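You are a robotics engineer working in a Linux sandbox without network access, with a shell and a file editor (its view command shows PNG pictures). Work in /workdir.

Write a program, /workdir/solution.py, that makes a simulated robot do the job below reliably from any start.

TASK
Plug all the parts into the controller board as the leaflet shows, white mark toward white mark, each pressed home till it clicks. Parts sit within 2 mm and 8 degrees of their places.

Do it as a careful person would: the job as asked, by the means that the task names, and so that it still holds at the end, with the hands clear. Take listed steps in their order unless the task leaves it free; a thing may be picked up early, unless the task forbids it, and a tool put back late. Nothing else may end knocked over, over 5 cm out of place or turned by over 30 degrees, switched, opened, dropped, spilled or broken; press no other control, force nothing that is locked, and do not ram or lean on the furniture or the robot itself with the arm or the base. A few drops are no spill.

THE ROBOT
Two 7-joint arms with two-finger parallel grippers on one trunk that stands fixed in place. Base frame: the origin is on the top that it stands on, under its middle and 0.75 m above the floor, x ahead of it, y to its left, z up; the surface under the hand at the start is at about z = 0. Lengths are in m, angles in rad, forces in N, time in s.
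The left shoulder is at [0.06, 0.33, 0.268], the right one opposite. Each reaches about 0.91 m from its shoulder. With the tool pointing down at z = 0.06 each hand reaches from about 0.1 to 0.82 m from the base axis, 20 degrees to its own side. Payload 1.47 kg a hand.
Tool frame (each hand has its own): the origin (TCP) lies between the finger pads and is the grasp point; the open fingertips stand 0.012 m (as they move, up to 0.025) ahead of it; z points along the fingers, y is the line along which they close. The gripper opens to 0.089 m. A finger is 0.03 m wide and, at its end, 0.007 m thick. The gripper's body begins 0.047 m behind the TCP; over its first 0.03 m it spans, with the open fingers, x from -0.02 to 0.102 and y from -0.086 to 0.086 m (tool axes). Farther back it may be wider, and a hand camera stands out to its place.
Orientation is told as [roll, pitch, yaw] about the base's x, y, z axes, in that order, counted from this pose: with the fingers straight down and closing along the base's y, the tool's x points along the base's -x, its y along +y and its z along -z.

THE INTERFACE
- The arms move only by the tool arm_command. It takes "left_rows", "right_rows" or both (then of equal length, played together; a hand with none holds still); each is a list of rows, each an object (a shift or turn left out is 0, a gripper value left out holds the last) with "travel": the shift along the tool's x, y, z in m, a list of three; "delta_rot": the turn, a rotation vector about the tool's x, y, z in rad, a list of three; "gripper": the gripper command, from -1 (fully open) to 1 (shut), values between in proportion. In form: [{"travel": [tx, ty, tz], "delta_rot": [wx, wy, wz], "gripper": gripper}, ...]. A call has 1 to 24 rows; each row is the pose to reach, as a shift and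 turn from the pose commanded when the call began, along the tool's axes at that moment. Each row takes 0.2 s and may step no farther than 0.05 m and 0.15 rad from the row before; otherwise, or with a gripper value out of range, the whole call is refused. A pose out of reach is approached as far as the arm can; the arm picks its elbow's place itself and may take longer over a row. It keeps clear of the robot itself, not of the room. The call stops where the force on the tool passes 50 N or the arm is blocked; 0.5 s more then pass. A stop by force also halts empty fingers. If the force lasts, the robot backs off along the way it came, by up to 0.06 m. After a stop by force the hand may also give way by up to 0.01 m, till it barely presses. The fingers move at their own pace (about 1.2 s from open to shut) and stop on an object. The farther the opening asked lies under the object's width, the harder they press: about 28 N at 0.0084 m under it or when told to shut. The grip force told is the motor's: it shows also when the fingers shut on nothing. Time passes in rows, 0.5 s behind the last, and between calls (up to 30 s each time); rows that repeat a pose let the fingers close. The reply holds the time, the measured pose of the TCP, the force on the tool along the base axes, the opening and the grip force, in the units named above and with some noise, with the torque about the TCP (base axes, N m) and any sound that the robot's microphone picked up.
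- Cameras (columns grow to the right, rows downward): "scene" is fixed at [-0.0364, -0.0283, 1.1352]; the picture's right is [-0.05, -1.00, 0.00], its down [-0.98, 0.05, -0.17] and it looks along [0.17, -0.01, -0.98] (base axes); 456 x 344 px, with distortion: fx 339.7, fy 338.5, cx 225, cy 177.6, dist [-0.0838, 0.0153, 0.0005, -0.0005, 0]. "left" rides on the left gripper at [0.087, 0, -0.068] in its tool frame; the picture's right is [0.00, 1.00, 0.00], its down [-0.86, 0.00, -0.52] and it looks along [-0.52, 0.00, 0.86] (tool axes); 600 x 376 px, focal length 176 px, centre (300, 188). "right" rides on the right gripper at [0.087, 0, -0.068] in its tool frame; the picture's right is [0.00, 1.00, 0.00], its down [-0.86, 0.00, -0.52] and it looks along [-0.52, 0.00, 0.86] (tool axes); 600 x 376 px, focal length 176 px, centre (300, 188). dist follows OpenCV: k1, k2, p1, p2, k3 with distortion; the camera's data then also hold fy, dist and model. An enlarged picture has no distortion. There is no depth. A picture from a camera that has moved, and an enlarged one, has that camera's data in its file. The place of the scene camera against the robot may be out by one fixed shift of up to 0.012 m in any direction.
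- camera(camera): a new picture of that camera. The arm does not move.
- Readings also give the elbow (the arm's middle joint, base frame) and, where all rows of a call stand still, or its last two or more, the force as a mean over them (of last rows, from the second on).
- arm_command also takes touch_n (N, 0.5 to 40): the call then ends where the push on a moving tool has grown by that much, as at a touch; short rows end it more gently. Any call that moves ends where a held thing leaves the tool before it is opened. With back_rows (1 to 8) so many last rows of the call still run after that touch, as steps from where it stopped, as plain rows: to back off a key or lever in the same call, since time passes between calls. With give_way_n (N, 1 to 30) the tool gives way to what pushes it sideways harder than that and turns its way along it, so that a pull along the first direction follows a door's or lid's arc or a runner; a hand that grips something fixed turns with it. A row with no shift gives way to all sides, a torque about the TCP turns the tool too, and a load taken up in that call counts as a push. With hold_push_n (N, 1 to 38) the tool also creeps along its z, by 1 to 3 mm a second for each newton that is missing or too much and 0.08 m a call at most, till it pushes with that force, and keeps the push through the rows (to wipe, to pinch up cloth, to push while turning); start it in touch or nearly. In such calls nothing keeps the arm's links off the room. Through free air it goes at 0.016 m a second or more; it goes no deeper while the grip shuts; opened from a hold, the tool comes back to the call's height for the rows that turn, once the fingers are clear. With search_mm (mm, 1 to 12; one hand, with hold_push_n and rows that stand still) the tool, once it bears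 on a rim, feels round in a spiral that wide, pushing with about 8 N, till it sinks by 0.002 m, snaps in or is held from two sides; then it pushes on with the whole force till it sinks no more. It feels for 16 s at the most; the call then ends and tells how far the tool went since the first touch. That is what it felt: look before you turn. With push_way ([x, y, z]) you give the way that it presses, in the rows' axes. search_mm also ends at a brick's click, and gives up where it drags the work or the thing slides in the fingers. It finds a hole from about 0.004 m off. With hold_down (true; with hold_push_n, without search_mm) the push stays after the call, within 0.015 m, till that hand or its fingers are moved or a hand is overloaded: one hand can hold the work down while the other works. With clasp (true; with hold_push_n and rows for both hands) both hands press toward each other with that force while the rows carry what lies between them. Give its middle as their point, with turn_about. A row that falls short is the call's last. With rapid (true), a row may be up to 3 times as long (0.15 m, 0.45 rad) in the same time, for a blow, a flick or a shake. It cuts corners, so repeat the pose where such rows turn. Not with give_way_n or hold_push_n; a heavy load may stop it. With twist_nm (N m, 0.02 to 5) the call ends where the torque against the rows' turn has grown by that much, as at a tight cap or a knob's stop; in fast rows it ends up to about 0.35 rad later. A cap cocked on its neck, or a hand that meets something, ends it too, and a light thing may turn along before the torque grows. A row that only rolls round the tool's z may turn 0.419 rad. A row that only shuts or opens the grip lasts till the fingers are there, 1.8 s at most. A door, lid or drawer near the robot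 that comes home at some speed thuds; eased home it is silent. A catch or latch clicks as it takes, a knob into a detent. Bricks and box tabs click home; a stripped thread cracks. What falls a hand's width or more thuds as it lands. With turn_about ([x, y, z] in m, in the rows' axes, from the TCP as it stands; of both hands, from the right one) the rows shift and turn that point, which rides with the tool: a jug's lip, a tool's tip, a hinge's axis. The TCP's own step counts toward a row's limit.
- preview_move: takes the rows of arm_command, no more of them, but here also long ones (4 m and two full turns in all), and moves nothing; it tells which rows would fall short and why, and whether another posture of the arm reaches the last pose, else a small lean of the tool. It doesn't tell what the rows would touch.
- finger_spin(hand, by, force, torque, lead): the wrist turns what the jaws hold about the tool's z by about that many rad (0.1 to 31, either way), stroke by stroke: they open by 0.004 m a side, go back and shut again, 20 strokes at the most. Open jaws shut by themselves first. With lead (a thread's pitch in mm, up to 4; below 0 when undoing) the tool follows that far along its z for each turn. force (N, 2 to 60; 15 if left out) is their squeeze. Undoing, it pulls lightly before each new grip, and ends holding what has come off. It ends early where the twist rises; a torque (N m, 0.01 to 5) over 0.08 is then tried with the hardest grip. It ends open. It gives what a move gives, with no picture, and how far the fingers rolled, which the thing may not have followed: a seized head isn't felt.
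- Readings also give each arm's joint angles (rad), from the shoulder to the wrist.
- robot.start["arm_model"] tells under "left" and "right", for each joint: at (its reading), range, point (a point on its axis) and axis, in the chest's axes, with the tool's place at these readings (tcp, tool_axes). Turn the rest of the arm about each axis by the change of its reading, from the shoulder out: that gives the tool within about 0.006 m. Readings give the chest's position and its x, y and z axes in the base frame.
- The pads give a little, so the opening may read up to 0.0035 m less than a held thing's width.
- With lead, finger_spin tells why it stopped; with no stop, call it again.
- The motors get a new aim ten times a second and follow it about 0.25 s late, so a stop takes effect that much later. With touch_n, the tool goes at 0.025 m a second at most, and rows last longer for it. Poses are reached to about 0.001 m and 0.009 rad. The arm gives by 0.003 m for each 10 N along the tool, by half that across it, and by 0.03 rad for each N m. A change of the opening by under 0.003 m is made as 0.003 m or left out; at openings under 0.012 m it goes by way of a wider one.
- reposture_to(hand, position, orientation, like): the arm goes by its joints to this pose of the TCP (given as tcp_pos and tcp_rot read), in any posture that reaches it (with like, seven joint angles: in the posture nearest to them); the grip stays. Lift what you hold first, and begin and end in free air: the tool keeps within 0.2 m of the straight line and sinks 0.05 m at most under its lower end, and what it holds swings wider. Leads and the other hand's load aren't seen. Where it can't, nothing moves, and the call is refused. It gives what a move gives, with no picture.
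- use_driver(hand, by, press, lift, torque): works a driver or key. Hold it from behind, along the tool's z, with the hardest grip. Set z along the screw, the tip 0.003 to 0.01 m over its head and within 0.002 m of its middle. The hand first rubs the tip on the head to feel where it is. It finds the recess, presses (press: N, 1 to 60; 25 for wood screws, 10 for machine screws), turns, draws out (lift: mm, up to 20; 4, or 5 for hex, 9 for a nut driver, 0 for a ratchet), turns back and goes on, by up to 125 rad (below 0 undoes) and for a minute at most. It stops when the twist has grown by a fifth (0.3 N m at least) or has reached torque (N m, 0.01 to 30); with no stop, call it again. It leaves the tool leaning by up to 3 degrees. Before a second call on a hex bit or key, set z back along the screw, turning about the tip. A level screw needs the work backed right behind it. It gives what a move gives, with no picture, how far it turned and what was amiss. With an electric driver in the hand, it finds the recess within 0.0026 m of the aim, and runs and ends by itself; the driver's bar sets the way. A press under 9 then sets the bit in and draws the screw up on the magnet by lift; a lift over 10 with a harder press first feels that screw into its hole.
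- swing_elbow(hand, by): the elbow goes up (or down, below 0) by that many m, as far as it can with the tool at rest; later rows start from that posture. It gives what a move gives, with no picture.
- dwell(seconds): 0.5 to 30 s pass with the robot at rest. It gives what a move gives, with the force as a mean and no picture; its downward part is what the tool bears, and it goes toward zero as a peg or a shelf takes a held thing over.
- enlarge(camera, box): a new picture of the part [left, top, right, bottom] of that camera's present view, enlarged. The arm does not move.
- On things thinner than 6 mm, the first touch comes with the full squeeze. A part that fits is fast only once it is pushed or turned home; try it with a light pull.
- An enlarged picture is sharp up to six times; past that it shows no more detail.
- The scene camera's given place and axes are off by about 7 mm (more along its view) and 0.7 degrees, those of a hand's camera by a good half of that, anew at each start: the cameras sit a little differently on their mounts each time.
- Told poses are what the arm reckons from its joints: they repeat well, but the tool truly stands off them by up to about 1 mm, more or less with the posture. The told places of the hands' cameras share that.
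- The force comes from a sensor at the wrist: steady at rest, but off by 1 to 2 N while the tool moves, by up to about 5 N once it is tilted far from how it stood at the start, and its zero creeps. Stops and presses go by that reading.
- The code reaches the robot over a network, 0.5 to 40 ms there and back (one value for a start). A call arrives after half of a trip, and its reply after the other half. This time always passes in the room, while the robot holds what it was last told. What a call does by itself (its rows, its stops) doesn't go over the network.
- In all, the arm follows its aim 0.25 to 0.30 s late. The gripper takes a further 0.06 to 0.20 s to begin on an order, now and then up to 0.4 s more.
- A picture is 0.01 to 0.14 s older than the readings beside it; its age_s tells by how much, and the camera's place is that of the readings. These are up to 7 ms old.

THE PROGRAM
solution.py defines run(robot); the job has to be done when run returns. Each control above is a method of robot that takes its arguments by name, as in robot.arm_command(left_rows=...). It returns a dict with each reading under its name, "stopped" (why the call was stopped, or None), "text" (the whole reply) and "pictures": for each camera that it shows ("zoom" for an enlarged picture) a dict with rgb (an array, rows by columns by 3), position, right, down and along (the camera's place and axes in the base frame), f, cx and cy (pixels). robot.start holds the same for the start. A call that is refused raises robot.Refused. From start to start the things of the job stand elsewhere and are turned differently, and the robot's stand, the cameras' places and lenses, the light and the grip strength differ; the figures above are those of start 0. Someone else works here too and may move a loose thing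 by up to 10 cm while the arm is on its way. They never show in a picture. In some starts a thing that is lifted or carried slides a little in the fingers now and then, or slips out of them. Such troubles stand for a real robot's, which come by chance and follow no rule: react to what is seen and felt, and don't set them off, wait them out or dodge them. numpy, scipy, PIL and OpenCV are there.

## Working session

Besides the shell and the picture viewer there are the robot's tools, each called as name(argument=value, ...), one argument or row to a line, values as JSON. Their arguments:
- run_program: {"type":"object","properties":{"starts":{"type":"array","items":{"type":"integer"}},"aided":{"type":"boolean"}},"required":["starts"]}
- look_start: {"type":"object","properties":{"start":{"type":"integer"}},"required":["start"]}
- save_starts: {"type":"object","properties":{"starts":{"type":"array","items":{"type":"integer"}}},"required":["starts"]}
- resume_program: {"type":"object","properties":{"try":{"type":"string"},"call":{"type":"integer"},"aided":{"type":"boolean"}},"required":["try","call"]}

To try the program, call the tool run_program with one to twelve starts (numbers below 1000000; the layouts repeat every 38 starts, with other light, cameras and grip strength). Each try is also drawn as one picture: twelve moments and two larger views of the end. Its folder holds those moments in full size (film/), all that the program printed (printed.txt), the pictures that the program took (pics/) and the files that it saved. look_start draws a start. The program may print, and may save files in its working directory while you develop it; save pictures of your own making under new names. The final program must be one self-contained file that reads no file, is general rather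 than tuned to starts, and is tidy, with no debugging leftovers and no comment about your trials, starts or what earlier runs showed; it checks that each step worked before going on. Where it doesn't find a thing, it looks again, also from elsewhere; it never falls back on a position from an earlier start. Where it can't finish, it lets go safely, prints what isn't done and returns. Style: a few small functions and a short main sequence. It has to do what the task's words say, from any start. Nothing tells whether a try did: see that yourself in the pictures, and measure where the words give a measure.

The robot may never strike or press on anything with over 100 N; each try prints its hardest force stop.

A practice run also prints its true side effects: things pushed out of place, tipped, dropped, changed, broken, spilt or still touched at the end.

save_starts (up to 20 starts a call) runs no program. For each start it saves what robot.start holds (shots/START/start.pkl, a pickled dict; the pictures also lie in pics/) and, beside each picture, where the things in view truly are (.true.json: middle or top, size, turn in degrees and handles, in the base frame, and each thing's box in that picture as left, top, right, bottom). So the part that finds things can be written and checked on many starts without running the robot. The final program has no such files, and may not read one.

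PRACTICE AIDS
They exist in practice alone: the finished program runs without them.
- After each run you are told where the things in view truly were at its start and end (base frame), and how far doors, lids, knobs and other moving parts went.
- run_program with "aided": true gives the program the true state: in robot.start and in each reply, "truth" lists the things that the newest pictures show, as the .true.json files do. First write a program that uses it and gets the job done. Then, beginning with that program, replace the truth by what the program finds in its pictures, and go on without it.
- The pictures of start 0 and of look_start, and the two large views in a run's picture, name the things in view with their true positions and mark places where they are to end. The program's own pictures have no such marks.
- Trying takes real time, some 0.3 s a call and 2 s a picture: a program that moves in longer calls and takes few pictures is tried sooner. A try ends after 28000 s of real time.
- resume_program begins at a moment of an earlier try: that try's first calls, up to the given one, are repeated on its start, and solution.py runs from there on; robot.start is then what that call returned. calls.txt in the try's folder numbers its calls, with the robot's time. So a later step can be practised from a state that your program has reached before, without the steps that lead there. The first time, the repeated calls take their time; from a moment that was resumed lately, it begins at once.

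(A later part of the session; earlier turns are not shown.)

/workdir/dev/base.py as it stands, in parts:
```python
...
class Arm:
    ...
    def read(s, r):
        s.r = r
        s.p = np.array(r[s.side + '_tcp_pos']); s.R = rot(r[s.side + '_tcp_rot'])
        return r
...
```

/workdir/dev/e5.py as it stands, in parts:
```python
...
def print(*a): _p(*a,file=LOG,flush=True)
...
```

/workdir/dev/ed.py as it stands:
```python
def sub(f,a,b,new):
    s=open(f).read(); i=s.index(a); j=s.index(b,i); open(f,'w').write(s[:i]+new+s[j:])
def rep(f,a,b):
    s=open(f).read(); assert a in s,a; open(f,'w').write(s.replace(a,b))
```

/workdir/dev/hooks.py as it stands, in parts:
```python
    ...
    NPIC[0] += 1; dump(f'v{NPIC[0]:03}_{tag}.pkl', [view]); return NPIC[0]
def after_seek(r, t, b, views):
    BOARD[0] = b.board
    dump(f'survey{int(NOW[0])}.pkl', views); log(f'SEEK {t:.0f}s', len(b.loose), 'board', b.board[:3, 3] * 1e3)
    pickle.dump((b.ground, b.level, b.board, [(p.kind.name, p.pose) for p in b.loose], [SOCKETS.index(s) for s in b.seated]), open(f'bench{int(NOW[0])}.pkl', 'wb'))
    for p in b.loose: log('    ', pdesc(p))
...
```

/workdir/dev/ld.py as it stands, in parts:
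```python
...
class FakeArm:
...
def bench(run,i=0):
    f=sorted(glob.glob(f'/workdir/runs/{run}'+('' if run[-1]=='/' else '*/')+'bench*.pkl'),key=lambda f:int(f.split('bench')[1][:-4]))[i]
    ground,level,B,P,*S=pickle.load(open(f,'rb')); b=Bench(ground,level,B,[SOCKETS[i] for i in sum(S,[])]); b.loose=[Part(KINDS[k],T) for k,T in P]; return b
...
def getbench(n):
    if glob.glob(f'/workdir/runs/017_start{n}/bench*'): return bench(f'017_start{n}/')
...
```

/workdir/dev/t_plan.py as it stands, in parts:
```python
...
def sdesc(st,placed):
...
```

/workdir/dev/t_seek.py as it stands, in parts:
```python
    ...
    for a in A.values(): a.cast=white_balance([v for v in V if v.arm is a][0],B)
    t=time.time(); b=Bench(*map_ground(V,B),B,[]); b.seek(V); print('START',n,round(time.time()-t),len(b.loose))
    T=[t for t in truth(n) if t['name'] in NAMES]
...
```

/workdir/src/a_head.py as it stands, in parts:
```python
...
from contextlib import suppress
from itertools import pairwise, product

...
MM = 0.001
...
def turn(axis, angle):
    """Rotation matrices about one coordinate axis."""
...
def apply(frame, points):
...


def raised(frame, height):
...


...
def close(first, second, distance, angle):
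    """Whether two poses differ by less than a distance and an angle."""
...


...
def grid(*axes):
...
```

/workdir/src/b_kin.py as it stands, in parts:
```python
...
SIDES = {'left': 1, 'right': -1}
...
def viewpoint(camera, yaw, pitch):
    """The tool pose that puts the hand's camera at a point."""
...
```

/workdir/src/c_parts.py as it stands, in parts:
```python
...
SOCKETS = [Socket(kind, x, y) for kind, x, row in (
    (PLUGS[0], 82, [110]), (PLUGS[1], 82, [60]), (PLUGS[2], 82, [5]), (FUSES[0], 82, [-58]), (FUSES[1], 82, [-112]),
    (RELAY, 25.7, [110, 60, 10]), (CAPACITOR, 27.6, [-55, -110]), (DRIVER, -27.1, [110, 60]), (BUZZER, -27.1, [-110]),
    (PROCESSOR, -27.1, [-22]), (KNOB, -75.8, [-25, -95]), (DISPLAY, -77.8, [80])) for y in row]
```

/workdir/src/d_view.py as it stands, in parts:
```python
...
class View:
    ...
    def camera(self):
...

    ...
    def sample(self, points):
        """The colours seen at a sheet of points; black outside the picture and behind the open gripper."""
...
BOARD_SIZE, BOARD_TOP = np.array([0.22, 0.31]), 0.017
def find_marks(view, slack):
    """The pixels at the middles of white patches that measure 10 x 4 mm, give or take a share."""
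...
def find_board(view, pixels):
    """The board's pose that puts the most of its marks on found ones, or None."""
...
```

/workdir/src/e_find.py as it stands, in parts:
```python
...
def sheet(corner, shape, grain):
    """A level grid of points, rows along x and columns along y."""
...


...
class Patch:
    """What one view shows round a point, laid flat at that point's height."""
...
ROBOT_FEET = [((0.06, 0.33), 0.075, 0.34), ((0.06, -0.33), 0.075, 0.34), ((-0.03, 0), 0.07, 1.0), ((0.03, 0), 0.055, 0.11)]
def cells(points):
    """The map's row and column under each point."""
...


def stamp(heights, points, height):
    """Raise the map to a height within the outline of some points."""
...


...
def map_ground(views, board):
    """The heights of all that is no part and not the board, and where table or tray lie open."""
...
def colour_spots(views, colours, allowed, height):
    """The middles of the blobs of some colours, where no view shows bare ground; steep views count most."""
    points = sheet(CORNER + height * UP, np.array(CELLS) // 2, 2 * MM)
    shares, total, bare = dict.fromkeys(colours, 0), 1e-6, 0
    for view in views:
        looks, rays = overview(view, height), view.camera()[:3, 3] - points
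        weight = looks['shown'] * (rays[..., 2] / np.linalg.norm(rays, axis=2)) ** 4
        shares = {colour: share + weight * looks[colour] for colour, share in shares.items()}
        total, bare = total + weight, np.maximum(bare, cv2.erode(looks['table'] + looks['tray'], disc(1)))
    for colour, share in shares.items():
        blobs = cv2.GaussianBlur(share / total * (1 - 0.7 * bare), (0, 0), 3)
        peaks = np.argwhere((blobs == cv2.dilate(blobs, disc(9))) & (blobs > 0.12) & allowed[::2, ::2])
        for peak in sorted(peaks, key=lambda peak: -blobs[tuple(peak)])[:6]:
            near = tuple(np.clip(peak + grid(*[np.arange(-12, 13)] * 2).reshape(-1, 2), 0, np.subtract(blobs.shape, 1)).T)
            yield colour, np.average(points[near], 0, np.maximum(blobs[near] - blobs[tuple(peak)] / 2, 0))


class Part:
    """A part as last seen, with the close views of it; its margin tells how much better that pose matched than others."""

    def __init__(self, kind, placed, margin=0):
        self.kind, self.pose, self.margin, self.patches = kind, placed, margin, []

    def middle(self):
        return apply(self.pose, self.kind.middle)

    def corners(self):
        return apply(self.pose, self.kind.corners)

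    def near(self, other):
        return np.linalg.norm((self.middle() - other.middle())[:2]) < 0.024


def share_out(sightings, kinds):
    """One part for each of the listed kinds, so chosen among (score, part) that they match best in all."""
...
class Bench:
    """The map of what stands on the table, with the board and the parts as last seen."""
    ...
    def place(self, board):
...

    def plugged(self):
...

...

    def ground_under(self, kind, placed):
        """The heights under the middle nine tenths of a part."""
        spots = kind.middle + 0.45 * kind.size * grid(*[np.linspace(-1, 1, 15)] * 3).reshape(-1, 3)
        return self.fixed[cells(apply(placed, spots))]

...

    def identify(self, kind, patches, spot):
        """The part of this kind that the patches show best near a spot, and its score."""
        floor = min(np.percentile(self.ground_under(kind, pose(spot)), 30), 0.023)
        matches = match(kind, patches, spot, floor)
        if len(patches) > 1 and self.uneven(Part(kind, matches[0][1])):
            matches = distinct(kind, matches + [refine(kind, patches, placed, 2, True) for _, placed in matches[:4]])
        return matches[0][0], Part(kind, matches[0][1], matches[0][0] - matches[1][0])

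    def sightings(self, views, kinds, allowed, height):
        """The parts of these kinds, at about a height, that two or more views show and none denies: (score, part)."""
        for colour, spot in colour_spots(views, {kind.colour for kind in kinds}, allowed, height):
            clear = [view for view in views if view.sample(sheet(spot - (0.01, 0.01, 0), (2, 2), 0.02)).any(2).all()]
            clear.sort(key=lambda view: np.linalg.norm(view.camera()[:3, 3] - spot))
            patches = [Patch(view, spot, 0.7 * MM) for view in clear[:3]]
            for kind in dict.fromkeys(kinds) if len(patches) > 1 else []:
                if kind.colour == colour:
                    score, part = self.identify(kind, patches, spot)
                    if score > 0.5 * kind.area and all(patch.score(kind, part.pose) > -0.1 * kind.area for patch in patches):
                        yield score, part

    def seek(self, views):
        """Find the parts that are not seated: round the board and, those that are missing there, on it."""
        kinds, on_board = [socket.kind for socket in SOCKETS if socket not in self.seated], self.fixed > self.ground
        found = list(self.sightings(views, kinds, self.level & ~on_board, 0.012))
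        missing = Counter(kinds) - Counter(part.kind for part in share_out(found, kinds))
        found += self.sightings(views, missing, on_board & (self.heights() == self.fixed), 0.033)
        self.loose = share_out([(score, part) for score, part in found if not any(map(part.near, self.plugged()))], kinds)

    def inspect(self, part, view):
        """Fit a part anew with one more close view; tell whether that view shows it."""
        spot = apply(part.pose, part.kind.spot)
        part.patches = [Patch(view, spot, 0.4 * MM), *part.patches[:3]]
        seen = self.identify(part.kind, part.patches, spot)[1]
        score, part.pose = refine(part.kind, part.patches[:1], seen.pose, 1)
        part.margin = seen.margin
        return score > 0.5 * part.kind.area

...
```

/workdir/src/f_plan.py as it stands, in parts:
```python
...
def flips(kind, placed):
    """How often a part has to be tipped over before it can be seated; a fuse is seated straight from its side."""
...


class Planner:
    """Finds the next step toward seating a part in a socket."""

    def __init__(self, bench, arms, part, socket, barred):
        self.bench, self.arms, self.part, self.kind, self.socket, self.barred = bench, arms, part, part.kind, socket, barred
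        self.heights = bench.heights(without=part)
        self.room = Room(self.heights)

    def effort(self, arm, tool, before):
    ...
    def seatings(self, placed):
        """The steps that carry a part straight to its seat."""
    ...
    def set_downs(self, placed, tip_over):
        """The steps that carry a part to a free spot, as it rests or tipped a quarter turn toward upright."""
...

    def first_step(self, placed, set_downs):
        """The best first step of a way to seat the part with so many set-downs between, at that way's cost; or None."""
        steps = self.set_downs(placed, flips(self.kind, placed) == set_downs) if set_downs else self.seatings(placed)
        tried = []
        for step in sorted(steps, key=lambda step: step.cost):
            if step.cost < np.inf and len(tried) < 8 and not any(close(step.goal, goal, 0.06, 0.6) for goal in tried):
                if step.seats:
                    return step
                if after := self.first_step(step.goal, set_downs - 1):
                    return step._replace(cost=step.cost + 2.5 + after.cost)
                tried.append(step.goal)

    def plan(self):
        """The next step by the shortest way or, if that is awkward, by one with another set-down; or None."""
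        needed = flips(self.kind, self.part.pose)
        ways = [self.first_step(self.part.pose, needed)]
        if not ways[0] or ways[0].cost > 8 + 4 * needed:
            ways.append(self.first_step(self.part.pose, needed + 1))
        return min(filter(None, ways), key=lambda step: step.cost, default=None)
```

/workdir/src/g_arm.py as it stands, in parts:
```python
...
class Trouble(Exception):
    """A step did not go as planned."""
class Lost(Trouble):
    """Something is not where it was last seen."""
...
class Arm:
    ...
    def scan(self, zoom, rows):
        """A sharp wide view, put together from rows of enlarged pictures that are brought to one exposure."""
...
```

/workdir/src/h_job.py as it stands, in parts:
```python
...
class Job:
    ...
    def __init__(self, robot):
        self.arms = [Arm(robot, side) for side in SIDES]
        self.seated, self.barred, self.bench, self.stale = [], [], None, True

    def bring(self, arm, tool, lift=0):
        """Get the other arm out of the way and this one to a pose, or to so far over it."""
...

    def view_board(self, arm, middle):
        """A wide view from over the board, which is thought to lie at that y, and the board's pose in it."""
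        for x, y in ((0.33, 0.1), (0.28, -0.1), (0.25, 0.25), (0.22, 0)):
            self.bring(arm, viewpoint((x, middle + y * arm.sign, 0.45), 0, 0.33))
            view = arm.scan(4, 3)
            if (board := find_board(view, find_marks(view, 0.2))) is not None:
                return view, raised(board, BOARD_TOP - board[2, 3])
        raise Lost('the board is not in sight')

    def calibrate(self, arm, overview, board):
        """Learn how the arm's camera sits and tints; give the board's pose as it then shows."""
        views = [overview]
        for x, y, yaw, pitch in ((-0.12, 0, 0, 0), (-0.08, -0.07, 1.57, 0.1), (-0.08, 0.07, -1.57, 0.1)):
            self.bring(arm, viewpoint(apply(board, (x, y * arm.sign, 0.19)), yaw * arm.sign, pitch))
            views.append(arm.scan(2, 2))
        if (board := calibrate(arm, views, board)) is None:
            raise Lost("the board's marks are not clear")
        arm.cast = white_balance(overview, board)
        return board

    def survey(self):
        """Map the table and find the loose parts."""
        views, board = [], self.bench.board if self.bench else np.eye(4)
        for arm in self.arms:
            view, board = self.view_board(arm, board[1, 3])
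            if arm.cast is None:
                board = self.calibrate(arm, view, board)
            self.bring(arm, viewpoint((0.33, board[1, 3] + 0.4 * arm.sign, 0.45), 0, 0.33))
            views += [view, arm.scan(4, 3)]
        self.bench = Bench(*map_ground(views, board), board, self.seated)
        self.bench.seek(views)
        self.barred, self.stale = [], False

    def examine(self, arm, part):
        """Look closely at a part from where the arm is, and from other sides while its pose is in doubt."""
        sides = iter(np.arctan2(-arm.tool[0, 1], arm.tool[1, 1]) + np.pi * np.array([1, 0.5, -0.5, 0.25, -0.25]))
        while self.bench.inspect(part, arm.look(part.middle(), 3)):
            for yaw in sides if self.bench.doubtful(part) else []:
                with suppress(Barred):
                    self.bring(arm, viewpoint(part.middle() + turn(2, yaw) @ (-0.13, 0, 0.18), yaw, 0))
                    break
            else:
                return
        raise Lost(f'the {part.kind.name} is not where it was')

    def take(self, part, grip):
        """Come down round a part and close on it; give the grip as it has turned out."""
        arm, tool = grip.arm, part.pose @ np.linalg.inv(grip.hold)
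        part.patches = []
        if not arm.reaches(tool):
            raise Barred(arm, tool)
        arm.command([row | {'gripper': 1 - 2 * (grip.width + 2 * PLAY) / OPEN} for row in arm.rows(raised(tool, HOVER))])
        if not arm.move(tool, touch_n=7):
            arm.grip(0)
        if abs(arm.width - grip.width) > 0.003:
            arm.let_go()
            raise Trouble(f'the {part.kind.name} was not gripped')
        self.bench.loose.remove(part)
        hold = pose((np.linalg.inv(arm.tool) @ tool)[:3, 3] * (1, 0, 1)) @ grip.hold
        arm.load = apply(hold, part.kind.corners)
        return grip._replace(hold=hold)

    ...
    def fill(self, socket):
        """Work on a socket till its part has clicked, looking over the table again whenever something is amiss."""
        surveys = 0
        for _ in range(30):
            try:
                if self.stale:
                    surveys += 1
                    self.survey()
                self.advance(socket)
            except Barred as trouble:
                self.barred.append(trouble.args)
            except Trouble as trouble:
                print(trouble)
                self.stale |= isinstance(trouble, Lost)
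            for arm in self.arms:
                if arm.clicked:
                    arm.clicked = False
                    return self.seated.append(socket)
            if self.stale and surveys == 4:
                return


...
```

```bash
cd /workdir && python - <<'EOF'
exec(open('dev/ed.py').read())
f='src/e_find.py'
rep(f,"key=lambda peak: -blobs[tuple(peak)])[:6]:","key=lambda peak: -blobs[tuple(peak)])[:10]:")
sub(f,"    def ground_under(self","    def identify",'''    def ground_under(self, kind, placed, margin=0):
        """The heights under a part and a margin round it."""
        spots = kind.middle + (kind.size / 2 + margin) * grid(*[np.linspace(-1, 1, 15)] * 3).reshape(-1, 3)
        return self.fixed[cells(apply(placed, spots))]

    def uneven(self, part):
        """Whether a part may be leaning on something."""
        heights = self.ground_under(part.kind, part.pose, MM)
        return np.ptp(heights) > MM or heights.max() > BOARD_TOP + MM

''')
sub(f,"    def sightings(self","    def inspect",'''    def sightings(self, views, kinds, allowed, height):
        """The parts of these kinds, at about a height, that two or more views show and none denies: (score, part)."""
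        for colour, spot in colour_spots(views, {kind.colour for kind in kinds}, allowed, height):
            patches = nearest_patches(views, spot)
            for kind in dict.fromkeys(kinds) if len(patches) > 1 else []:
                if kind.colour == colour:
                    score, part = self.identify(kind, patches, spot)
                    if score > 0.5 * kind.area and all(patch.score(kind, part.pose) > -0.1 * kind.area for patch in patches):
                        yield score, part

    def seek(self, views, first_views, first_board):
        """Find the parts that are not seated. Those that are missing round the board are sought on it, where
        sockets look much like parts; so only that counts which the first views of the board did not show."""
        kinds, on_board = [socket.kind for socket in SOCKETS if socket not in self.seated], self.fixed > self.ground
        found = list(self.sightings(views, kinds, self.level & ~on_board, 0.012))
        missing = Counter(kinds) - Counter(part.kind for part in share_out(found, kinds))
        for score, part in self.sightings(views, missing, on_board & (self.heights() == self.fixed), 0.033):
            then = Part(part.kind, first_board @ np.linalg.inv(self.board) @ part.pose)
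            score -= np.mean([patch.score(part.kind, then.pose) for patch in nearest_patches(first_views, then.middle())] or 0)
            if score > 0.5 * part.kind.area:
                found.append((score, part))
        self.loose = share_out([(score, part) for score, part in found if not any(map(part.near, self.plugged()))], kinds)

''')
rep(f,'''class Part:''','''def nearest_patches(views, spot):
    """The patches round a spot of the three nearest views that show it."""
    clear = [view for view in views if view.sample(sheet(spot - (0.01, 0.01, 0), (2, 2), 0.02)).any(2).all()]
    clear.sort(key=lambda view: np.linalg.norm(view.camera()[:3, 3] - spot))
    return [Patch(view, spot, 0.7 * MM) for view in clear[:3]]


class Part:''')
f='src/h_job.py'
rep(f,"self.seated, self.barred, self.bench, self.stale = [], [], None, True","""self.seated, self.barred, self.bench, self.first_sight, self.stale = [], [], None, None, True
        self.lookouts = cycle([(0.31, 0.4), (0.25, 0.3), (0.35, 0.5)])""")
sub(f,"    def view_board","    def calibrate",'''    def view_board(self, arm, ahead, middle):
        """A wide view from so far ahead over the board, which is thought to lie at that y, and its pose in that view."""
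        for x, y in ((ahead, 0.1), (0.28, -0.1), (0.25, 0.25), (0.22, 0)):
            self.bring(arm, viewpoint((x, middle + y * arm.sign, 0.45), 0, 0.33))
            view = arm.scan(4, 3)
            if (board := find_board(view, find_marks(view, 0.2))) is not None:
                return view, raised(board, BOARD_TOP - board[2, 3])
        raise Lost('the board is not in sight')

''')
sub(f,"    def survey","    def examine",'''    def survey(self):
        """Map the table and find the loose parts, each time from other places."""
        views, board = [], self.bench.board if self.bench else np.eye(4)
        ahead, aside = next(self.lookouts)
        for arm in self.arms:
            view, board = self.view_board(arm, ahead, board[1, 3])
            if arm.cast is None:
                board = self.calibrate(arm, view, board)
            self.bring(arm, viewpoint((ahead, board[1, 3] + aside * arm.sign, 0.45), 0, 0.33))
            views += [view, arm.scan(4, 3)]
        self.bench, self.first_sight = Bench(*map_ground(views, board), board, self.seated), self.first_sight or (views, board)
        self.bench.seek(views, *self.first_sight)
        self.barred, self.stale = [], False

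''')
rep(f,"raise Trouble(f'the {part.kind.name} was not gripped')","raise Lost(f'the {part.kind.name} was not gripped')")
rep(f,"surveys == 4","surveys == 6")
rep('src/a_head.py',"import pairwise","import cycle, pairwise")
rep('dev/hooks.py',"def after_seek(r, t, b, views):","def after_seek(r, t, b, views, *first):")
rep('dev/t_seek.py',"b.seek(V)","b.seek(V,V,B)")
f='src/f_plan.py'
s=open(f).read(); i=s.index("    def first_step"); open(f,'w').write(s[:i]+'''    def first_step(self, placed, set_downs):
        """The best first step of a way to seat the part with so many set-downs between, at that way's cost; or None."""
        steps = self.set_downs(placed, flips(self.kind, placed) == set_downs) if set_downs else self.seatings(placed)
        tried, best = [], None
        for step in sorted((step for step in steps if step.cost < np.inf), key=lambda step: step.cost):
            if step.seats:
                return step
            if len(tried) == 8 or best and best.cost < step.cost + 3 + 5 * set_downs:
                break
            if not any(close(step.goal, goal, 0.1, 0.7) for goal in tried):
                tried.append(step.goal)
                if after := self.first_step(step.goal, set_downs - 1):
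                    best = cheapest([best, step._replace(cost=step.cost + 2.5 + after.cost)])
        return best

    def plan(self):
        """The next step by the shortest way or, if that is awkward, by one with another set-down; or None."""
        needed = max(flips(self.kind, self.part.pose), self.bench.uneven(self.part))
        best = self.first_step(self.part.pose, needed)
        if not best or best.cost > 8 + 4 * needed:
            best = cheapest([best, self.first_step(self.part.pose, needed + 1)])
        return best


''')
rep(f,"class Planner:",'''def cheapest(steps):
    return min(filter(None, steps), key=lambda step: step.cost, default=None)


class Planner:''')
EOF
cat > dev/t_near.py <<'EOF'
exec(open('dev/t_plan.py').read().split("if __name__")[0])
for n in map(int,sys.argv[1:]):
    b=getbench(n); A=[FakeArm(s) for s in SIDES]
    for a in A: a.joints=np.array([.5,0,0,2,0,1.2,0.])
    # current keep-outs
    for middle,radius,height in ROBOT_FEET: stamp(b.ground,middle+radius*turn(2,np.arange(24)*np.pi/12)[:,:2,0],height)
    b.place(b.board)
    for so in SOCKETS:
        P=[p for p in b.loose if p.kind is so.kind]
        if not P: continue
        dist=lambda p:min(np.hypot(p.middle()[0]-.06,abs(p.middle()[1])-.33),np.hypot(p.middle()[0]+.03,p.middle()[1]))
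        p=max(P,key=dist)
        if dist(p)<.15 or p.middle()[0]>.47:
            t=time.time(); st=Planner(b,A,p,so,[]).plan()
            print(f"{n} {p.kind.name[:8]:8} {(p.middle()[:2]*1e3).round()} d{dist(p)*1e3:.0f} {time.time()-t:.0f}s",st and sdesc(st,p.pose)[:-15],flush=True)
        b.loose.remove(p); b.seated.append(so)
EOF
(timeout 560 python dev/t_near.py 4 11 16 17 21 22 1 7 10 > /tmp/o1 2>&1 & timeout 560 python dev/t_near.py 23 25 31 37 14 20 30 19 28 > /tmp/o2 2>&1; wait; cat /tmp/o1 /tmp/o2 | sed 's/  */ /g; s/tilt/t/g; s/yaw/y/g' | cut -c1-150)
```

```text
4 processo [111. -24.] d143 0s r c 1.6/ 3.2 w53.0 t 20 y 165 z 30 -> SEAT t 20 y 0 z 51 q[ 0.6 -0. 0.7 2.8 0.8 0.6 0.
4 knob [ 170. -288.] d117 0s l c 4.4/ 6.8 w20.7 t 20 y -179 z 35 -> SEAT t 20 y 90 z 61 q[ 0.8 1. 0.6 1.4 -0.2 1. 1.
11 red fuse [ 122. -233.] d115 1s None
11 processo [104. 60.] d146 2s r c 1.0/ 6.3 w53.0 t 20 y -167 z 30 -> [ 340. -240.] t 20 y -167 z 35 q[1. 0.3 0.3 2.4 0.4 0.7 0.
11 knob [ 169. -292.] d116 4s l c 3.3/11.7 w20.7 t 20 y -170 z 38 -> [ 210. -220.] t 20 y -170 z 38 q[ 0.8 0.9 0.6 1.5 -0.2 0.9 1.
16 4-way pl [ 489. -471.] d451 6s r c 3.2/12.1 w31.2 t 0 y -22 z 35 -> [ 492. -558.] t 0 y -172 z 35 q[-0.8 0.3 0.5 2.3 -0.2 0.6 -2.9]
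16 yellow f [ 480. -292.] d422 28s r c 4.5/15.9 w29.5 t 4 y -2 z 29 -> [ 438. -557.] t 15 y -122 z 30 q[-0.2 0.3 0.3 2.4 -0.4 0.4 -2.7
16 red fuse [ 131. -459.] d147 9s r c 2.9/ 8.8 w27.5 t -57 y -119 z 28 -> SEAT t 30 y 0 z 47 q[-0.4 0.7 -1.2 2.6 0.8 1.6 2.8
16 processo [ 123. -230.] d118 0s l c 1.3/ 2.9 w27.0 t 20 y -138 z 33 -> SEAT t 20 y -90 z 54 q[1. 0.5 0.4 2. 0.2 0.4 1.
17 3-way pl [ 57. 229.] d102 1s None
17 motor dr [196. 365.] d140 10s l c 2.6/15.2 w22.6 t 37 y -129 z 41 -> [141. 498.] t 37 y -99 z 36 q[-0.6 -0.2 -0.1 2.9 0.3 1. 0. ]
17 knob [ 198. -353.] d140 11s r c 6.6/13.3 w20.7 t 20 y 145 z 43 -> SEAT t 20 y 90 z 64 q[ 0.6 -1.2 -1.4 3. -1. 1.4 1.
21 yellow f [488. -12.] d518 18s r c 3.5/16.0 w27.5 t -40 y 166 z 31 -> [ 411. -231.] t -37 y -44 z 37 q[ 1.7 0.7 -1. 2.3 -0.4 0.1 1.7]
21 relay [ 488. -178.] d454 6s r c 0.7/10.5 w33.5 t -0 y -7 z 35 -> [ 417. -222.] t -0 y -97 z 40 q[ 0.1 0.3 0.2 2.3 -0.1 0.6 -2.6]
21 relay [493. 340.] d433 3s r c 4.2/ 9.5 w28.0 t -56 y -176 z 29 -> [ 400. -220.] t 38 y -116 z 41 q[ 1.5 1.4 -0.7 0.9 -0.4 0.7 1.
21 knob [ 103. -189.] d147 1s l c 3.7/ 4.4 w20.7 t -0 y -113 z 34 -> SEAT t -0 y 30 z 60 q[ 1.4 0.5 0.1 2. -0.1 0.6 2.
21 display [140. 246.] d116 2s r c 2.0/ 8.2 w31.0 t -40 y 4 z 33 -> [110. 160.] t -40 y 34 z 33 q[ 0.9 0.9 0.4 1.4 0.4 1.2 -2.
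22 2-way pl [485. 390.] d429 2s l c 5.6/ 9.9 w16.0 t -60 y 147 z 36 -> [390. 310.] t 30 y -153 z 39 q[-1.9 1.2 0.9 2.7 -0.9 -0.2 -1.
22 yellow f [ 483. -111.] d476 19s r c 5.7/19.1 w27.5 t 27 y -23 z 36 -> [ 424. -346.] t 37 y 157 z 39 q[ 0.9 0.3 -0.3 2.4 -1. 0.4 -1.3]
22 red fuse [ 172. -309.] d114 7s l c 3.2/18.0 w27.5 t 33 y 180 z 31 -> [ 265. -190.] t 30 y 180 z 37 q[1. 1.1 0.3 1.1 0.3 1.2 1.1]
22 knob [ 133. -240.] d116 0s l c 3.9/ 5.9 w20.7 t 20 y -110 z 33 -> SEAT t 20 y 30 z 59 q[1.1 0.5 0.3 2.2 0.1 0.2 2.
1 red fuse [ 173. -314.] d114 66s l c 2.5/15.0 w27.5 t 27 y -178 z 30 -> [ 274. -237.] t 30 y -28 z 36 q[1. 1. 0.4 1.2 0.1 1.1 1.2
1 capacito [ 142. -450.] d146 11s r c 1.5/16.2 w21.8 t 37 y 143 z 31 -> [ 347. -472.] t 37 y 173 z 31 q[-0.4 -0.1 -0.5 2.8 -0.2 1. -0. ]
1 motor dr [171. 339.] d112 10s r c 1.4/15.8 w22.6 t 30 y 162 z 32 -> [264. 301.] t 30 y 162 z 37 q[0.9 1. 0.5 1.4 0.2 0.8 1.4]
1 knob [ 134. -252.] d108 3s l c 2.4/11.3 w20.7 t 40 y -140 z 33 -> [ 120. -150.] t 40 y 160 z 33 q[0.5 0.8 0.8 2. 0.4 0.3 1.
7 relay [ 507. -112.] d498 3s l c 3.2/ 8.0 w28.0 t 30 y -17 z 34 -> [400. 120.] t -60 y 43 z 37 q[ 1.2 0.6 -0.4 2. -0.5 0.1 -2.
7 relay [ 498. -539.] d485 3s r c 1.9/ 7.1 w28.0 t 30 y -43 z 40 -> [ 400. -480.] t -60 y -73 z 34 q[ 0.4 0.4 -0.7 2.6 -0.1 -0.2 -2.
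10 4-way pl [ 488. -102.] d485 7s r c 0.8/10.9 w23.7 t -0 y 9 z 36 -> [ 442. -268.] t 0 y -81 z 36 q[ 0.1 0.4 0.3 2.2 -0.2 0.6 -2.6]
10 relay [ 502. -231.] d453 3s r c 1.6/10.2 w28.0 t 30 y 49 z 31 -> [ 520. -240.] t -60 y -41 z 29 q[-1. 0.5 1. 2.6 -0.1 -0.1 2.
23 red fuse [ 203. -314.] d144 1s None
23 relay [493. 162.] d464 7s l c 0.6/11.7 w28.0 t -0 y -160 z 35 -> [416. 467.] t 0 y -10 z 40 q[ 0.3 0.3 0.1 2.3 -0. 0.6 0.8]
23 relay [ 487. -184.] d451 7s r c 0.8/10.5 w33.5 t -0 y -3 z 35 -> [ 415. -222.] t -0 y -63 z 40 q[ 0.1 0.3 0.3 2.3 -0.1 0.5 -2.6]
23 knob [ 116. -215.] d128 0s l c 3.5/ 6.7 w20.7 t 20 y -134 z 38 -> SEAT t 20 y -90 z 64 q[1. 0.5 0.4 2.1 0.2 0.4 2.
23 display [157. 269.] d115 2s r c 3.0/ 7.9 w57.5 t 20 y 124 z 35 -> [120. 160.] t 20 y -176 z 35 q[1. 0.6 0.3 1.9 0.2 0.4 2.1
25 processo [103. 40.] d139 2s r c 1.9/ 8.3 w27.0 t 20 y 175 z 33 -> [100. 100.] t 20 y -155 z 33 q[1. 0.2 0.3 2.5 0.5 0.6 0.
25 knob [ 76. -234.] d98 2s l c 5.4/15.1 w20.7 t 40 y -113 z 33 -> [ 100. -140.] t 40 y 157 z 33 q[ 0.7 0.7 0.7 2.4 -0.1 -0.3 2.
25 display [205. 322.] d145 3s l c 1.0/ 9.0 w31.0 t 40 y -171 z 38 -> [240. 320.] t 40 y -171 z 38 q[ 0.1 -0. -0.2 2.8 0.1 1.1 0.
31 red fuse [ 175. -298.] d119 7s l c 5.7/17.6 w31.0 t 15 y -177 z 30 -> [ 299. -183.] t 15 y -147 z 36 q[ 0.6 1.4 1.3 1.2 -1. 1.3 1.8]
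31 display [171. 357.] d114 2s l c 2.3/ 9.4 w57.5 t 40 y -174 z 32 -> [280. 330.] t 40 y -174 z 37 q[ 0.1 -0.1 -0.3 2.9 -0.1 1.1 -0.
37 yellow f [493. 186.] d456 8s l c 0.9/11.8 w27.5 t -12 y 169 z 29 -> [442. 600.] t -15 y 139 z 30 q[ 0.4 0.3 -0.1 2.5 -0.1 0.2 0.2
37 motor dr [146. 413.] d120 10s l c 2.3/15.5 w22.6 t 37 y -116 z 32 -> [130. 495.] t 37 y -116 z 32 q[-0.7 -0.1 -0.3 2.9 0.1 1. -0. ]
14 4-way pl [ 525. -386.] d468 6s r c 0.6/10.8 w31.2 t 15 y 34 z 30 -> [ 512. -449.] t 15 y -176 z 30 q[-0.3 0.3 0.2 2.4 0.4 0.3 2. ]
20 yellow f [493. -17.] d523 1s None
20 red fuse [ 205. -352.] d147 19s r c 3.9/15.9 w27.5 t -35 y -8 z 37 -> [ 452. -455.] t -30 y -98 z 33 q[ 1.3 -1.5 -1.6 2.7 -1.1 1.8 -2.1
20 relay [503. 94.] d502 7s l c 0.6/ 9.6 w33.5 t 0 y -107 z 35 -> [556. 415.] t -0 y 73 z 35 q[ 0.4 0.4 0.1 2.1 -0.1 0.6 1.8]
20 processo [ 35. -120.] d137 0s l c 1.9/ 2.2 w27.0 t -0 y 104 z 31 -> SEAT t -0 y 90 z 52 q[ 0.4 0.8 1.2 2.2 -1. 0.9 1.
30 yellow f [ 487. -219.] d441 17s r c 6.2/20.4 w27.5 t -34 y -148 z 35 -> [ 408. -463.] t -45 y -58 z 37 q[-0.1 0.3 0.1 2.7 -0.6 -0.5 0.1]
30 processo [ 164. -297.] d109 0s None
30 knob [ 132. -452.] d142 13s r c 6.9/10.1 w20.7 t -20 y -99 z 33 -> SEAT t -20 y -30 z 59 q[-0.2 -1.4 -1.5 3. -1.2 1.5 -1.
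30 display [115. 7.] d145 0s l c 3.7/ 5.0 w57.5 t -20 y -15 z 33 -> SEAT t -20 y 0 z 54 q[ 0.9 0.1 0.3 2.5 0.4 0.7 -2.
19 3-way pl [123. 226.] d121 3s r c 3.5/ 8.0 w23.6 t -60 y -11 z 33 -> [270. 170.] t 30 y 169 z 39 q[ 0.6 1. 0.6 1.6 0.6 1.1 -2.
19 motor dr [190. 315.] d131 7s r c 2.9/17.8 w22.6 t -37 y -63 z 37 -> [280. 175.] t -37 y -63 z 37 q[ 0.7 0.8 0.7 1.9 -0. 0.1 -1. ]
19 motor dr [170. 273.] d124 2s l c 4.2/ 9.1 w16.0 t -56 y -64 z 33 -> [270. 170.] t 38 y 176 z 39 q[ 1.4 0.3 -0.5 2.6 -0.1 1.2 3.
19 knob [ 188. -394.] d143 13s r c 6.7/10.4 w20.7 t 20 y 117 z 43 -> SEAT t 20 y -90 z 64 q[ 0.2 -1.1 -1.3 3.1 -0.9 1.3 1.
28 yellow f [ 496. -297.] d437 30s r c 7.0/19.1 w29.5 t 3 y 5 z 28 -> [395. 101.] t 0 y -175 z 33 q[ 0.8 0.3 -0.7 2.4 0.4 0.5 2.8
28 relay [ 499. -112.] d490 7s r c 0.9/ 9.9 w28.0 t 15 y -32 z 38 -> [287. 69.] t 15 y 178 z 43 q[ 0.6 0.3 -0.1 2.3 -0.5 0.5 -1.6]
28 display [104. -64.] d148 0s l c 0.7/ 2.3 w31.0 t 20 y 106 z 32 -> SEAT t 20 y 90 z 53 q[ 1. 0.4 0.4 2.2 -0.1 1. 0.
```

```bash
cd /workdir && ls && wc -l src/* && cat src/a_head.py src/b_kin.py src/c_parts.py
```

```text
dev
lg.sh
mk.sh
pics
runs
shots
solution.py
src
st.py
start0
tl.py
   66 src/a_head.py
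   47 src/b_kin.py
  126 src/c_parts.py
  123 src/d_view.py
  353 src/e_find.py
  236 src/f_plan.py
  180 src/g_arm.py
  198 src/h_job.py
 1329 total
"""Plug the loose parts into the controller board, in the leaflet's order, mark toward mark.

The hand cameras are calibrated on the board's white marks and map the table. Each part is found by
matching its shape to the pictures, stood up if it lies, and pressed into its socket till it clicks.
Poses are 4 x 4 matrices in the base frame; lengths are in metres unless a table says mm.
"""
from collections import Counter, namedtuple
from contextlib import suppress
from itertools import cycle, pairwise, product

import cv2
import numpy as np
from scipy.optimize import least_squares, linear_sum_assignment, minimize
from scipy.sparse.csgraph import dijkstra
from scipy.spatial.transform import Rotation

MM = 0.001
UP = np.array([0, 0, 1.0])


# ---------------------------------------------------------------- geometry

def turn(axis, angle):
    """Rotation matrices about one coordinate axis."""
    angle = np.asarray(angle, float)
    matrix = np.zeros(angle.shape + (3, 3))
    i, j = (axis + 1) % 3, (axis + 2) % 3
    matrix[..., axis, axis] = 1
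    matrix[..., i, i] = matrix[..., j, j] = np.cos(angle)
    matrix[..., j, i] = np.sin(angle)
    matrix[..., i, j] = -np.sin(angle)
    return matrix


def pose(position=(0, 0, 0), rotation=np.eye(3)):
    matrix = np.eye(4)
    matrix[:3, :3], matrix[:3, 3] = rotation, position
    return matrix


def apply(frame, points):
    return np.asarray(points) @ frame[:3, :3].T + frame[:3, 3]


def raised(frame, height):
    return pose((0, 0, height)) @ frame


def rotvec(rotation):
    return Rotation.from_matrix(rotation).as_rotvec()


def close(first, second, distance, angle):
    """Whether two poses differ by less than a distance and an angle."""
    return (np.linalg.norm(first[:3, 3] - second[:3, 3]) < distance
            and (first[:3, :3] * second[:3, :3]).sum() > 1 + 2 * np.cos(angle))


def wrap(angle):
    return (angle + np.pi) % (2 * np.pi) - np.pi


def grid(*axes):
    return np.stack(np.meshgrid(*axes, indexing='ij'), -1)


# ---------------------------------------------------------------- the arms' build

SIDES = {'left': 1, 'right': -1}
SHOULDER = {side: np.array([0.06, 0.33 * sign, 0.268]) for side, sign in SIDES.items()}
JOINT_SIGN = {'left': np.array([-1, 1, -1, 1, -1, 1, -1]), 'right': np.ones(7)}
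UPPER_ARM, FOREARM, HAND = np.array([[0.0525, 0, 0.293], [-0.0775, 0, 0.3425], [-0.076, 0, 0.2468]])
JOINT_LOW = np.array([-3.054, -2.024, -3.054, -0.05, -3.054, -1.658, -3.054])
JOINT_HIGH = np.array([3.054, 2.059, 3.054, 3.159, 3.054, 3.106, 3.054])
DOWN = np.diag([-1.0, 1.0, -1.0])
CAMERA = np.array([0.087, 0, -0.068])


def forward(side, joints):
    """Elbow, wrist, TCP and tool axes at these joint angles."""
    q = np.moveaxis(joints * JOINT_SIGN[side], -1, 0)
    upper = turn(2, q[0]) @ turn(1, q[1]) @ turn(2, q[2])
    fore = upper @ turn(1, q[3])
    hand = fore @ turn(2, q[4]) @ turn(1, q[5])
    elbow = SHOULDER[side] + upper @ UPPER_ARM
    wrist = elbow + fore @ FOREARM
    return elbow, wrist, wrist + hand @ HAND, hand @ turn(2, q[6] + np.pi)


def inverse(side, tool):
    """The postures that reach a tool pose, sampled over the last joint."""
    q7, branch = grid(np.linspace(-3, 3, 121), [1, -1]).reshape(-1, 2).T
    hand = tool[:3, :3] @ turn(2, np.pi - q7)
    reach = tool[:3, 3] - hand @ HAND - SHOULDER[side]
    a, b = np.linalg.norm(UPPER_ARM), np.linalg.norm(FOREARM)
    with np.errstate(invalid='ignore'):
        q4 = np.arccos(UPPER_ARM @ FOREARM / a / b) + np.arccos(((reach ** 2).sum(1) - a * a - b * b) / (2 * a * b))
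        x, y, z = np.einsum('nji,nj->in', hand, reach)
        q6 = branch * np.arccos((turn(1, -q4) @ UPPER_ARM + FOREARM)[:, 2] / np.hypot(x, z)) - np.arctan2(x, z)
        q5 = np.pi - np.arctan2(y, x * np.cos(q6) + z * np.sin(q6))
        upper = hand @ turn(1, -q6) @ turn(2, -q5) @ turn(1, -q4)
        q = np.stack([np.arctan2(upper[:, 1, 2], upper[:, 0, 2]), np.arccos(upper[:, 2, 2]),
                      np.arctan2(upper[:, 2, 1], -upper[:, 2, 0]), q4, q5, q6, q7], 1)
        q = wrap(np.vstack([q, q * [1, -1, 1, 1, 1, 1, 1] + [np.pi, 0, np.pi, 0, 0, 0, 0]])) * JOINT_SIGN[side]
        return q[((q > JOINT_LOW + 0.06) & (q < JOINT_HIGH - 0.06)).all(1)]


def viewpoint(camera, yaw, pitch):
    """The tool pose that puts the hand's camera at a point."""
    rotation = turn(2, yaw) @ turn(1, pitch) @ DOWN
    return pose(camera - rotation @ CAMERA, rotation)


# ---------------------------------------------------------------- the parts' shapes (mm)
# A part's frame has its origin under the middle of its foot, z up, and the white mark toward -x.

HUES = {'blue': 220, 'green': 135, 'red': 1, 'yellow': 52, 'brown': 20, 'orange': 29, 'purple': 264, 'screen': 70}
COLOURS = ['floor', *HUES, 'black', 'metal', 'mark', 'hole']
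Face = namedtuple('Face', 'colour corners normal')


def box(colour, depth, width, low, high, x=0, y=0):
    """The faces of a box; one of no depth or height is a patch on another's face."""
    corners = MM * grid([x - depth / 2, x + depth / 2], [y - width / 2, y + width / 2], [low, high])
    sides = [(2, 1)] if low == high else [(0, int(x > 0))] if depth == 0 else product(range(3), (0, 1))
    return [Face(colour, corners.take(end, axis).reshape(4, 3)[[0, 1, 3, 2]], (2 * end - 1) * np.eye(3)[axis])
            for axis, end in sides]


def drum(colour, diameter, low, high):
    """The mantle, which has no one normal, and the ends of a cylinder; one of no height is a round patch."""
    ring = turn(2, np.arange(24) * np.pi / 12)[:, :, 0] * diameter / 2
    foot, top = MM * (ring + (0, 0, low)), MM * (ring + (0, 0, high))
    faces = [Face(colour, np.vstack([foot, top]), np.zeros(3)), Face(colour, foot, -UP), Face(colour, top, UP)]
    return faces[2:] if low == high else faces


def shell(low, high, step):
    """Points all over the faces of a box."""
    points = grid(*(np.linspace(a, b, int((b - a) / step) + 2) for a, b in zip(low, high)))
    return points[(np.isclose(points, low) | np.isclose(points, high)).any(3)]


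def skin(solid, round):
    """Points all over a solid."""
    corners = np.vstack([face.corners for face in solid])
    if round:
        return np.linspace(corners[:24], corners[24:48], 24).reshape(-1, 3)
    return shell(corners.min(0), corners.max(0), 1.5 * MM)


class Kind:
    """A kind of part: its telling colour, its solids as lists of faces and how many turns of it look alike.

    Its socket's rim and, once it is seated, its foot lie so many mm over the board.
    """

    def __init__(self, name, colour, solids, turns=1, round=False, rim=8, foot=4):
        self.name, self.colour, self.turns, self.round, self.rim, self.foot = name, colour, turns, round, rim * MM, foot * MM
        self.faces = [face for solid in solids for face in solid]
        self.corners = np.vstack([face.corners for face in self.faces])
        self.ends = np.cumsum([0] + [len(face.corners) for face in self.faces])
        self.normals = np.array([face.normal for face in self.faces])
        self.levels = np.array([solid[0].corners[:, 2].mean() for solid in solids for _ in solid])
        self.colours = np.array([0] + [COLOURS.index(face.colour) for face in self.faces])
        self.size = np.ptp(self.corners, axis=0)
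        self.middle, self.area = self.size * UP / 2, (self.size / MM).prod() ** (2 / 3)
        self.spot = np.vstack([face.corners for face in self.faces if face.colour == colour]).mean(0)
        self.skin = np.vstack([skin(solid, round) for solid in solids])
        sides = [0] if round else np.arange(4 // turns) * np.pi / 2
        self.rests = [np.eye(3), *(self.settle(turn(2, side)) for side in sides), turn(1, np.pi)]

    def settle(self, roll):
        """How the part lies on one of its sides."""
        leans = turn(1, np.radians(np.arange(-115, -65, 0.5))) @ roll
        return leans[np.argmax(((self.corners - self.middle) @ leans[:, 2].T).min(0))]

    def resting(self, rotation, x, y, floor):
        """The pose in which the part, turned so, has its middle over a point and rests on a level."""
        shift = -rotation @ self.middle
        return pose((x + shift[0], y + shift[1], floor - (self.corners @ rotation[2]).min()), rotation)

    def alike(self, first, second):
        """Whether two poses are turned so much the same that they call for the same handling."""
        across, upright = first[:3, 0] @ second[:3, 0], first[2, 2] > 0.7
        if first[:3, 2] @ second[:3, 2] < 0.9:
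            return False
        if upright and self.turns == 1:
            return across > 0.9
        return self.round or abs(across) > 0.9


def plug(ways):
    width = 0.8 + 7.6 * ways
    body = box('green', 15, width, 8, 23.7) + box('mark', 4, 11, 23.7, 23.7, -5.3)
    for y in 7.5 * (np.arange(ways) - (ways - 1) / 2):
        body += box('hole', 0, 4.4, 11.8, 16.6, 7.5, y) + box('metal', 4, 4, 23.7, 23.7, 1.5, y)
    return Kind(f'{ways}-way plug', 'green', [box('green', 12, width - 1.3, 0, 8), body])


def fuse(colour):
    blades = [box('metal', 2, 8, 0, 9, y=y) for y in (-8.5, 8.5)]
    solids = [*blades, box(colour, 8, 27.5, 9, 28), box(colour, 10, 29.5, 28, 31)]
    return Kind(f'{colour} fuse', colour, solids, turns=2, rim=11)


PLUGS, FUSES = [plug(ways) for ways in (2, 3, 4)], [fuse('yellow'), fuse('red')]
RELAY = Kind('relay', 'blue', [
    box('black', 27, 21, 0, 7), box('blue', 28, 22, 7, 33.5) + box('mark', 4, 13, 33.5, 33.5, -10.5)])
CAPACITOR = Kind('capacitor', 'brown', [
    drum('brown', 21.8, 0, 35) + drum('metal', 17, 35, 35) + box('mark', 5, 6.5, 35, 35, -8.3)
    + box('mark', 0, 6, 2, 34, -10.9)], round=True)
DRIVER = Kind('motor driver', 'red', [
    box('black', 21, 15.5, 0, 8), box('red', 23, 17, 8, 10) + box('mark', 4, 12, 10, 10, -9),
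    box('red', 16, 15, 10, 22.6, 1.8)])
BUZZER = Kind('buzzer', 'black', [drum('black', 24.7, 0, 19) + drum('mark', 5, 19, 19)], turns=12, round=True)
PROCESSOR = Kind('processor', 'purple', [
    box('black', 24, 50, 0, 9), box('purple', 27, 53, 9, 11) + box('mark', 4.5, 14.5, 11, 11, -11),
    box('metal', 18, 22, 11, 14, y=7.5), box('metal', 8, 8, 11, 14.5, y=-22.5)])
KNOB = Kind('knob', 'orange', [drum('orange', 20.7, 0, 18) + box('mark', 9, 3, 18, 18, -5.6)], round=True, rim=19, foot=9)
DISPLAY = Kind('display', 'screen', [
    box('black', 27, 54, 0, 8),
    box('blue', 31, 57.5, 8, 17.7) + box('screen', 19, 50, 17.7, 17.7, 3) + box('mark', 4, 14, 17.7, 17.7, -12)])


class Socket(namedtuple('Socket', 'kind x y')):
    """The kind of part that a socket takes and its place in the board's frame (mm)."""

    def seat(self, board):
        return board @ pose((self.x * MM, self.y * MM, self.kind.foot))


# In the leaflet's order.
SOCKETS = [Socket(kind, x, y) for kind, x, row in (
    (PLUGS[0], 82, [110]), (PLUGS[1], 82, [60]), (PLUGS[2], 82, [5]), (FUSES[0], 82, [-58]), (FUSES[1], 82, [-112]),
    (RELAY, 25.7, [110, 60, 10]), (CAPACITOR, 27.6, [-55, -110]), (DRIVER, -27.1, [110, 60]), (BUZZER, -27.1, [-110]),
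    (PROCESSOR, -27.1, [-22]), (KNOB, -75.8, [-25, -95]), (DISPLAY, -77.8, [80])) for y in row]
```

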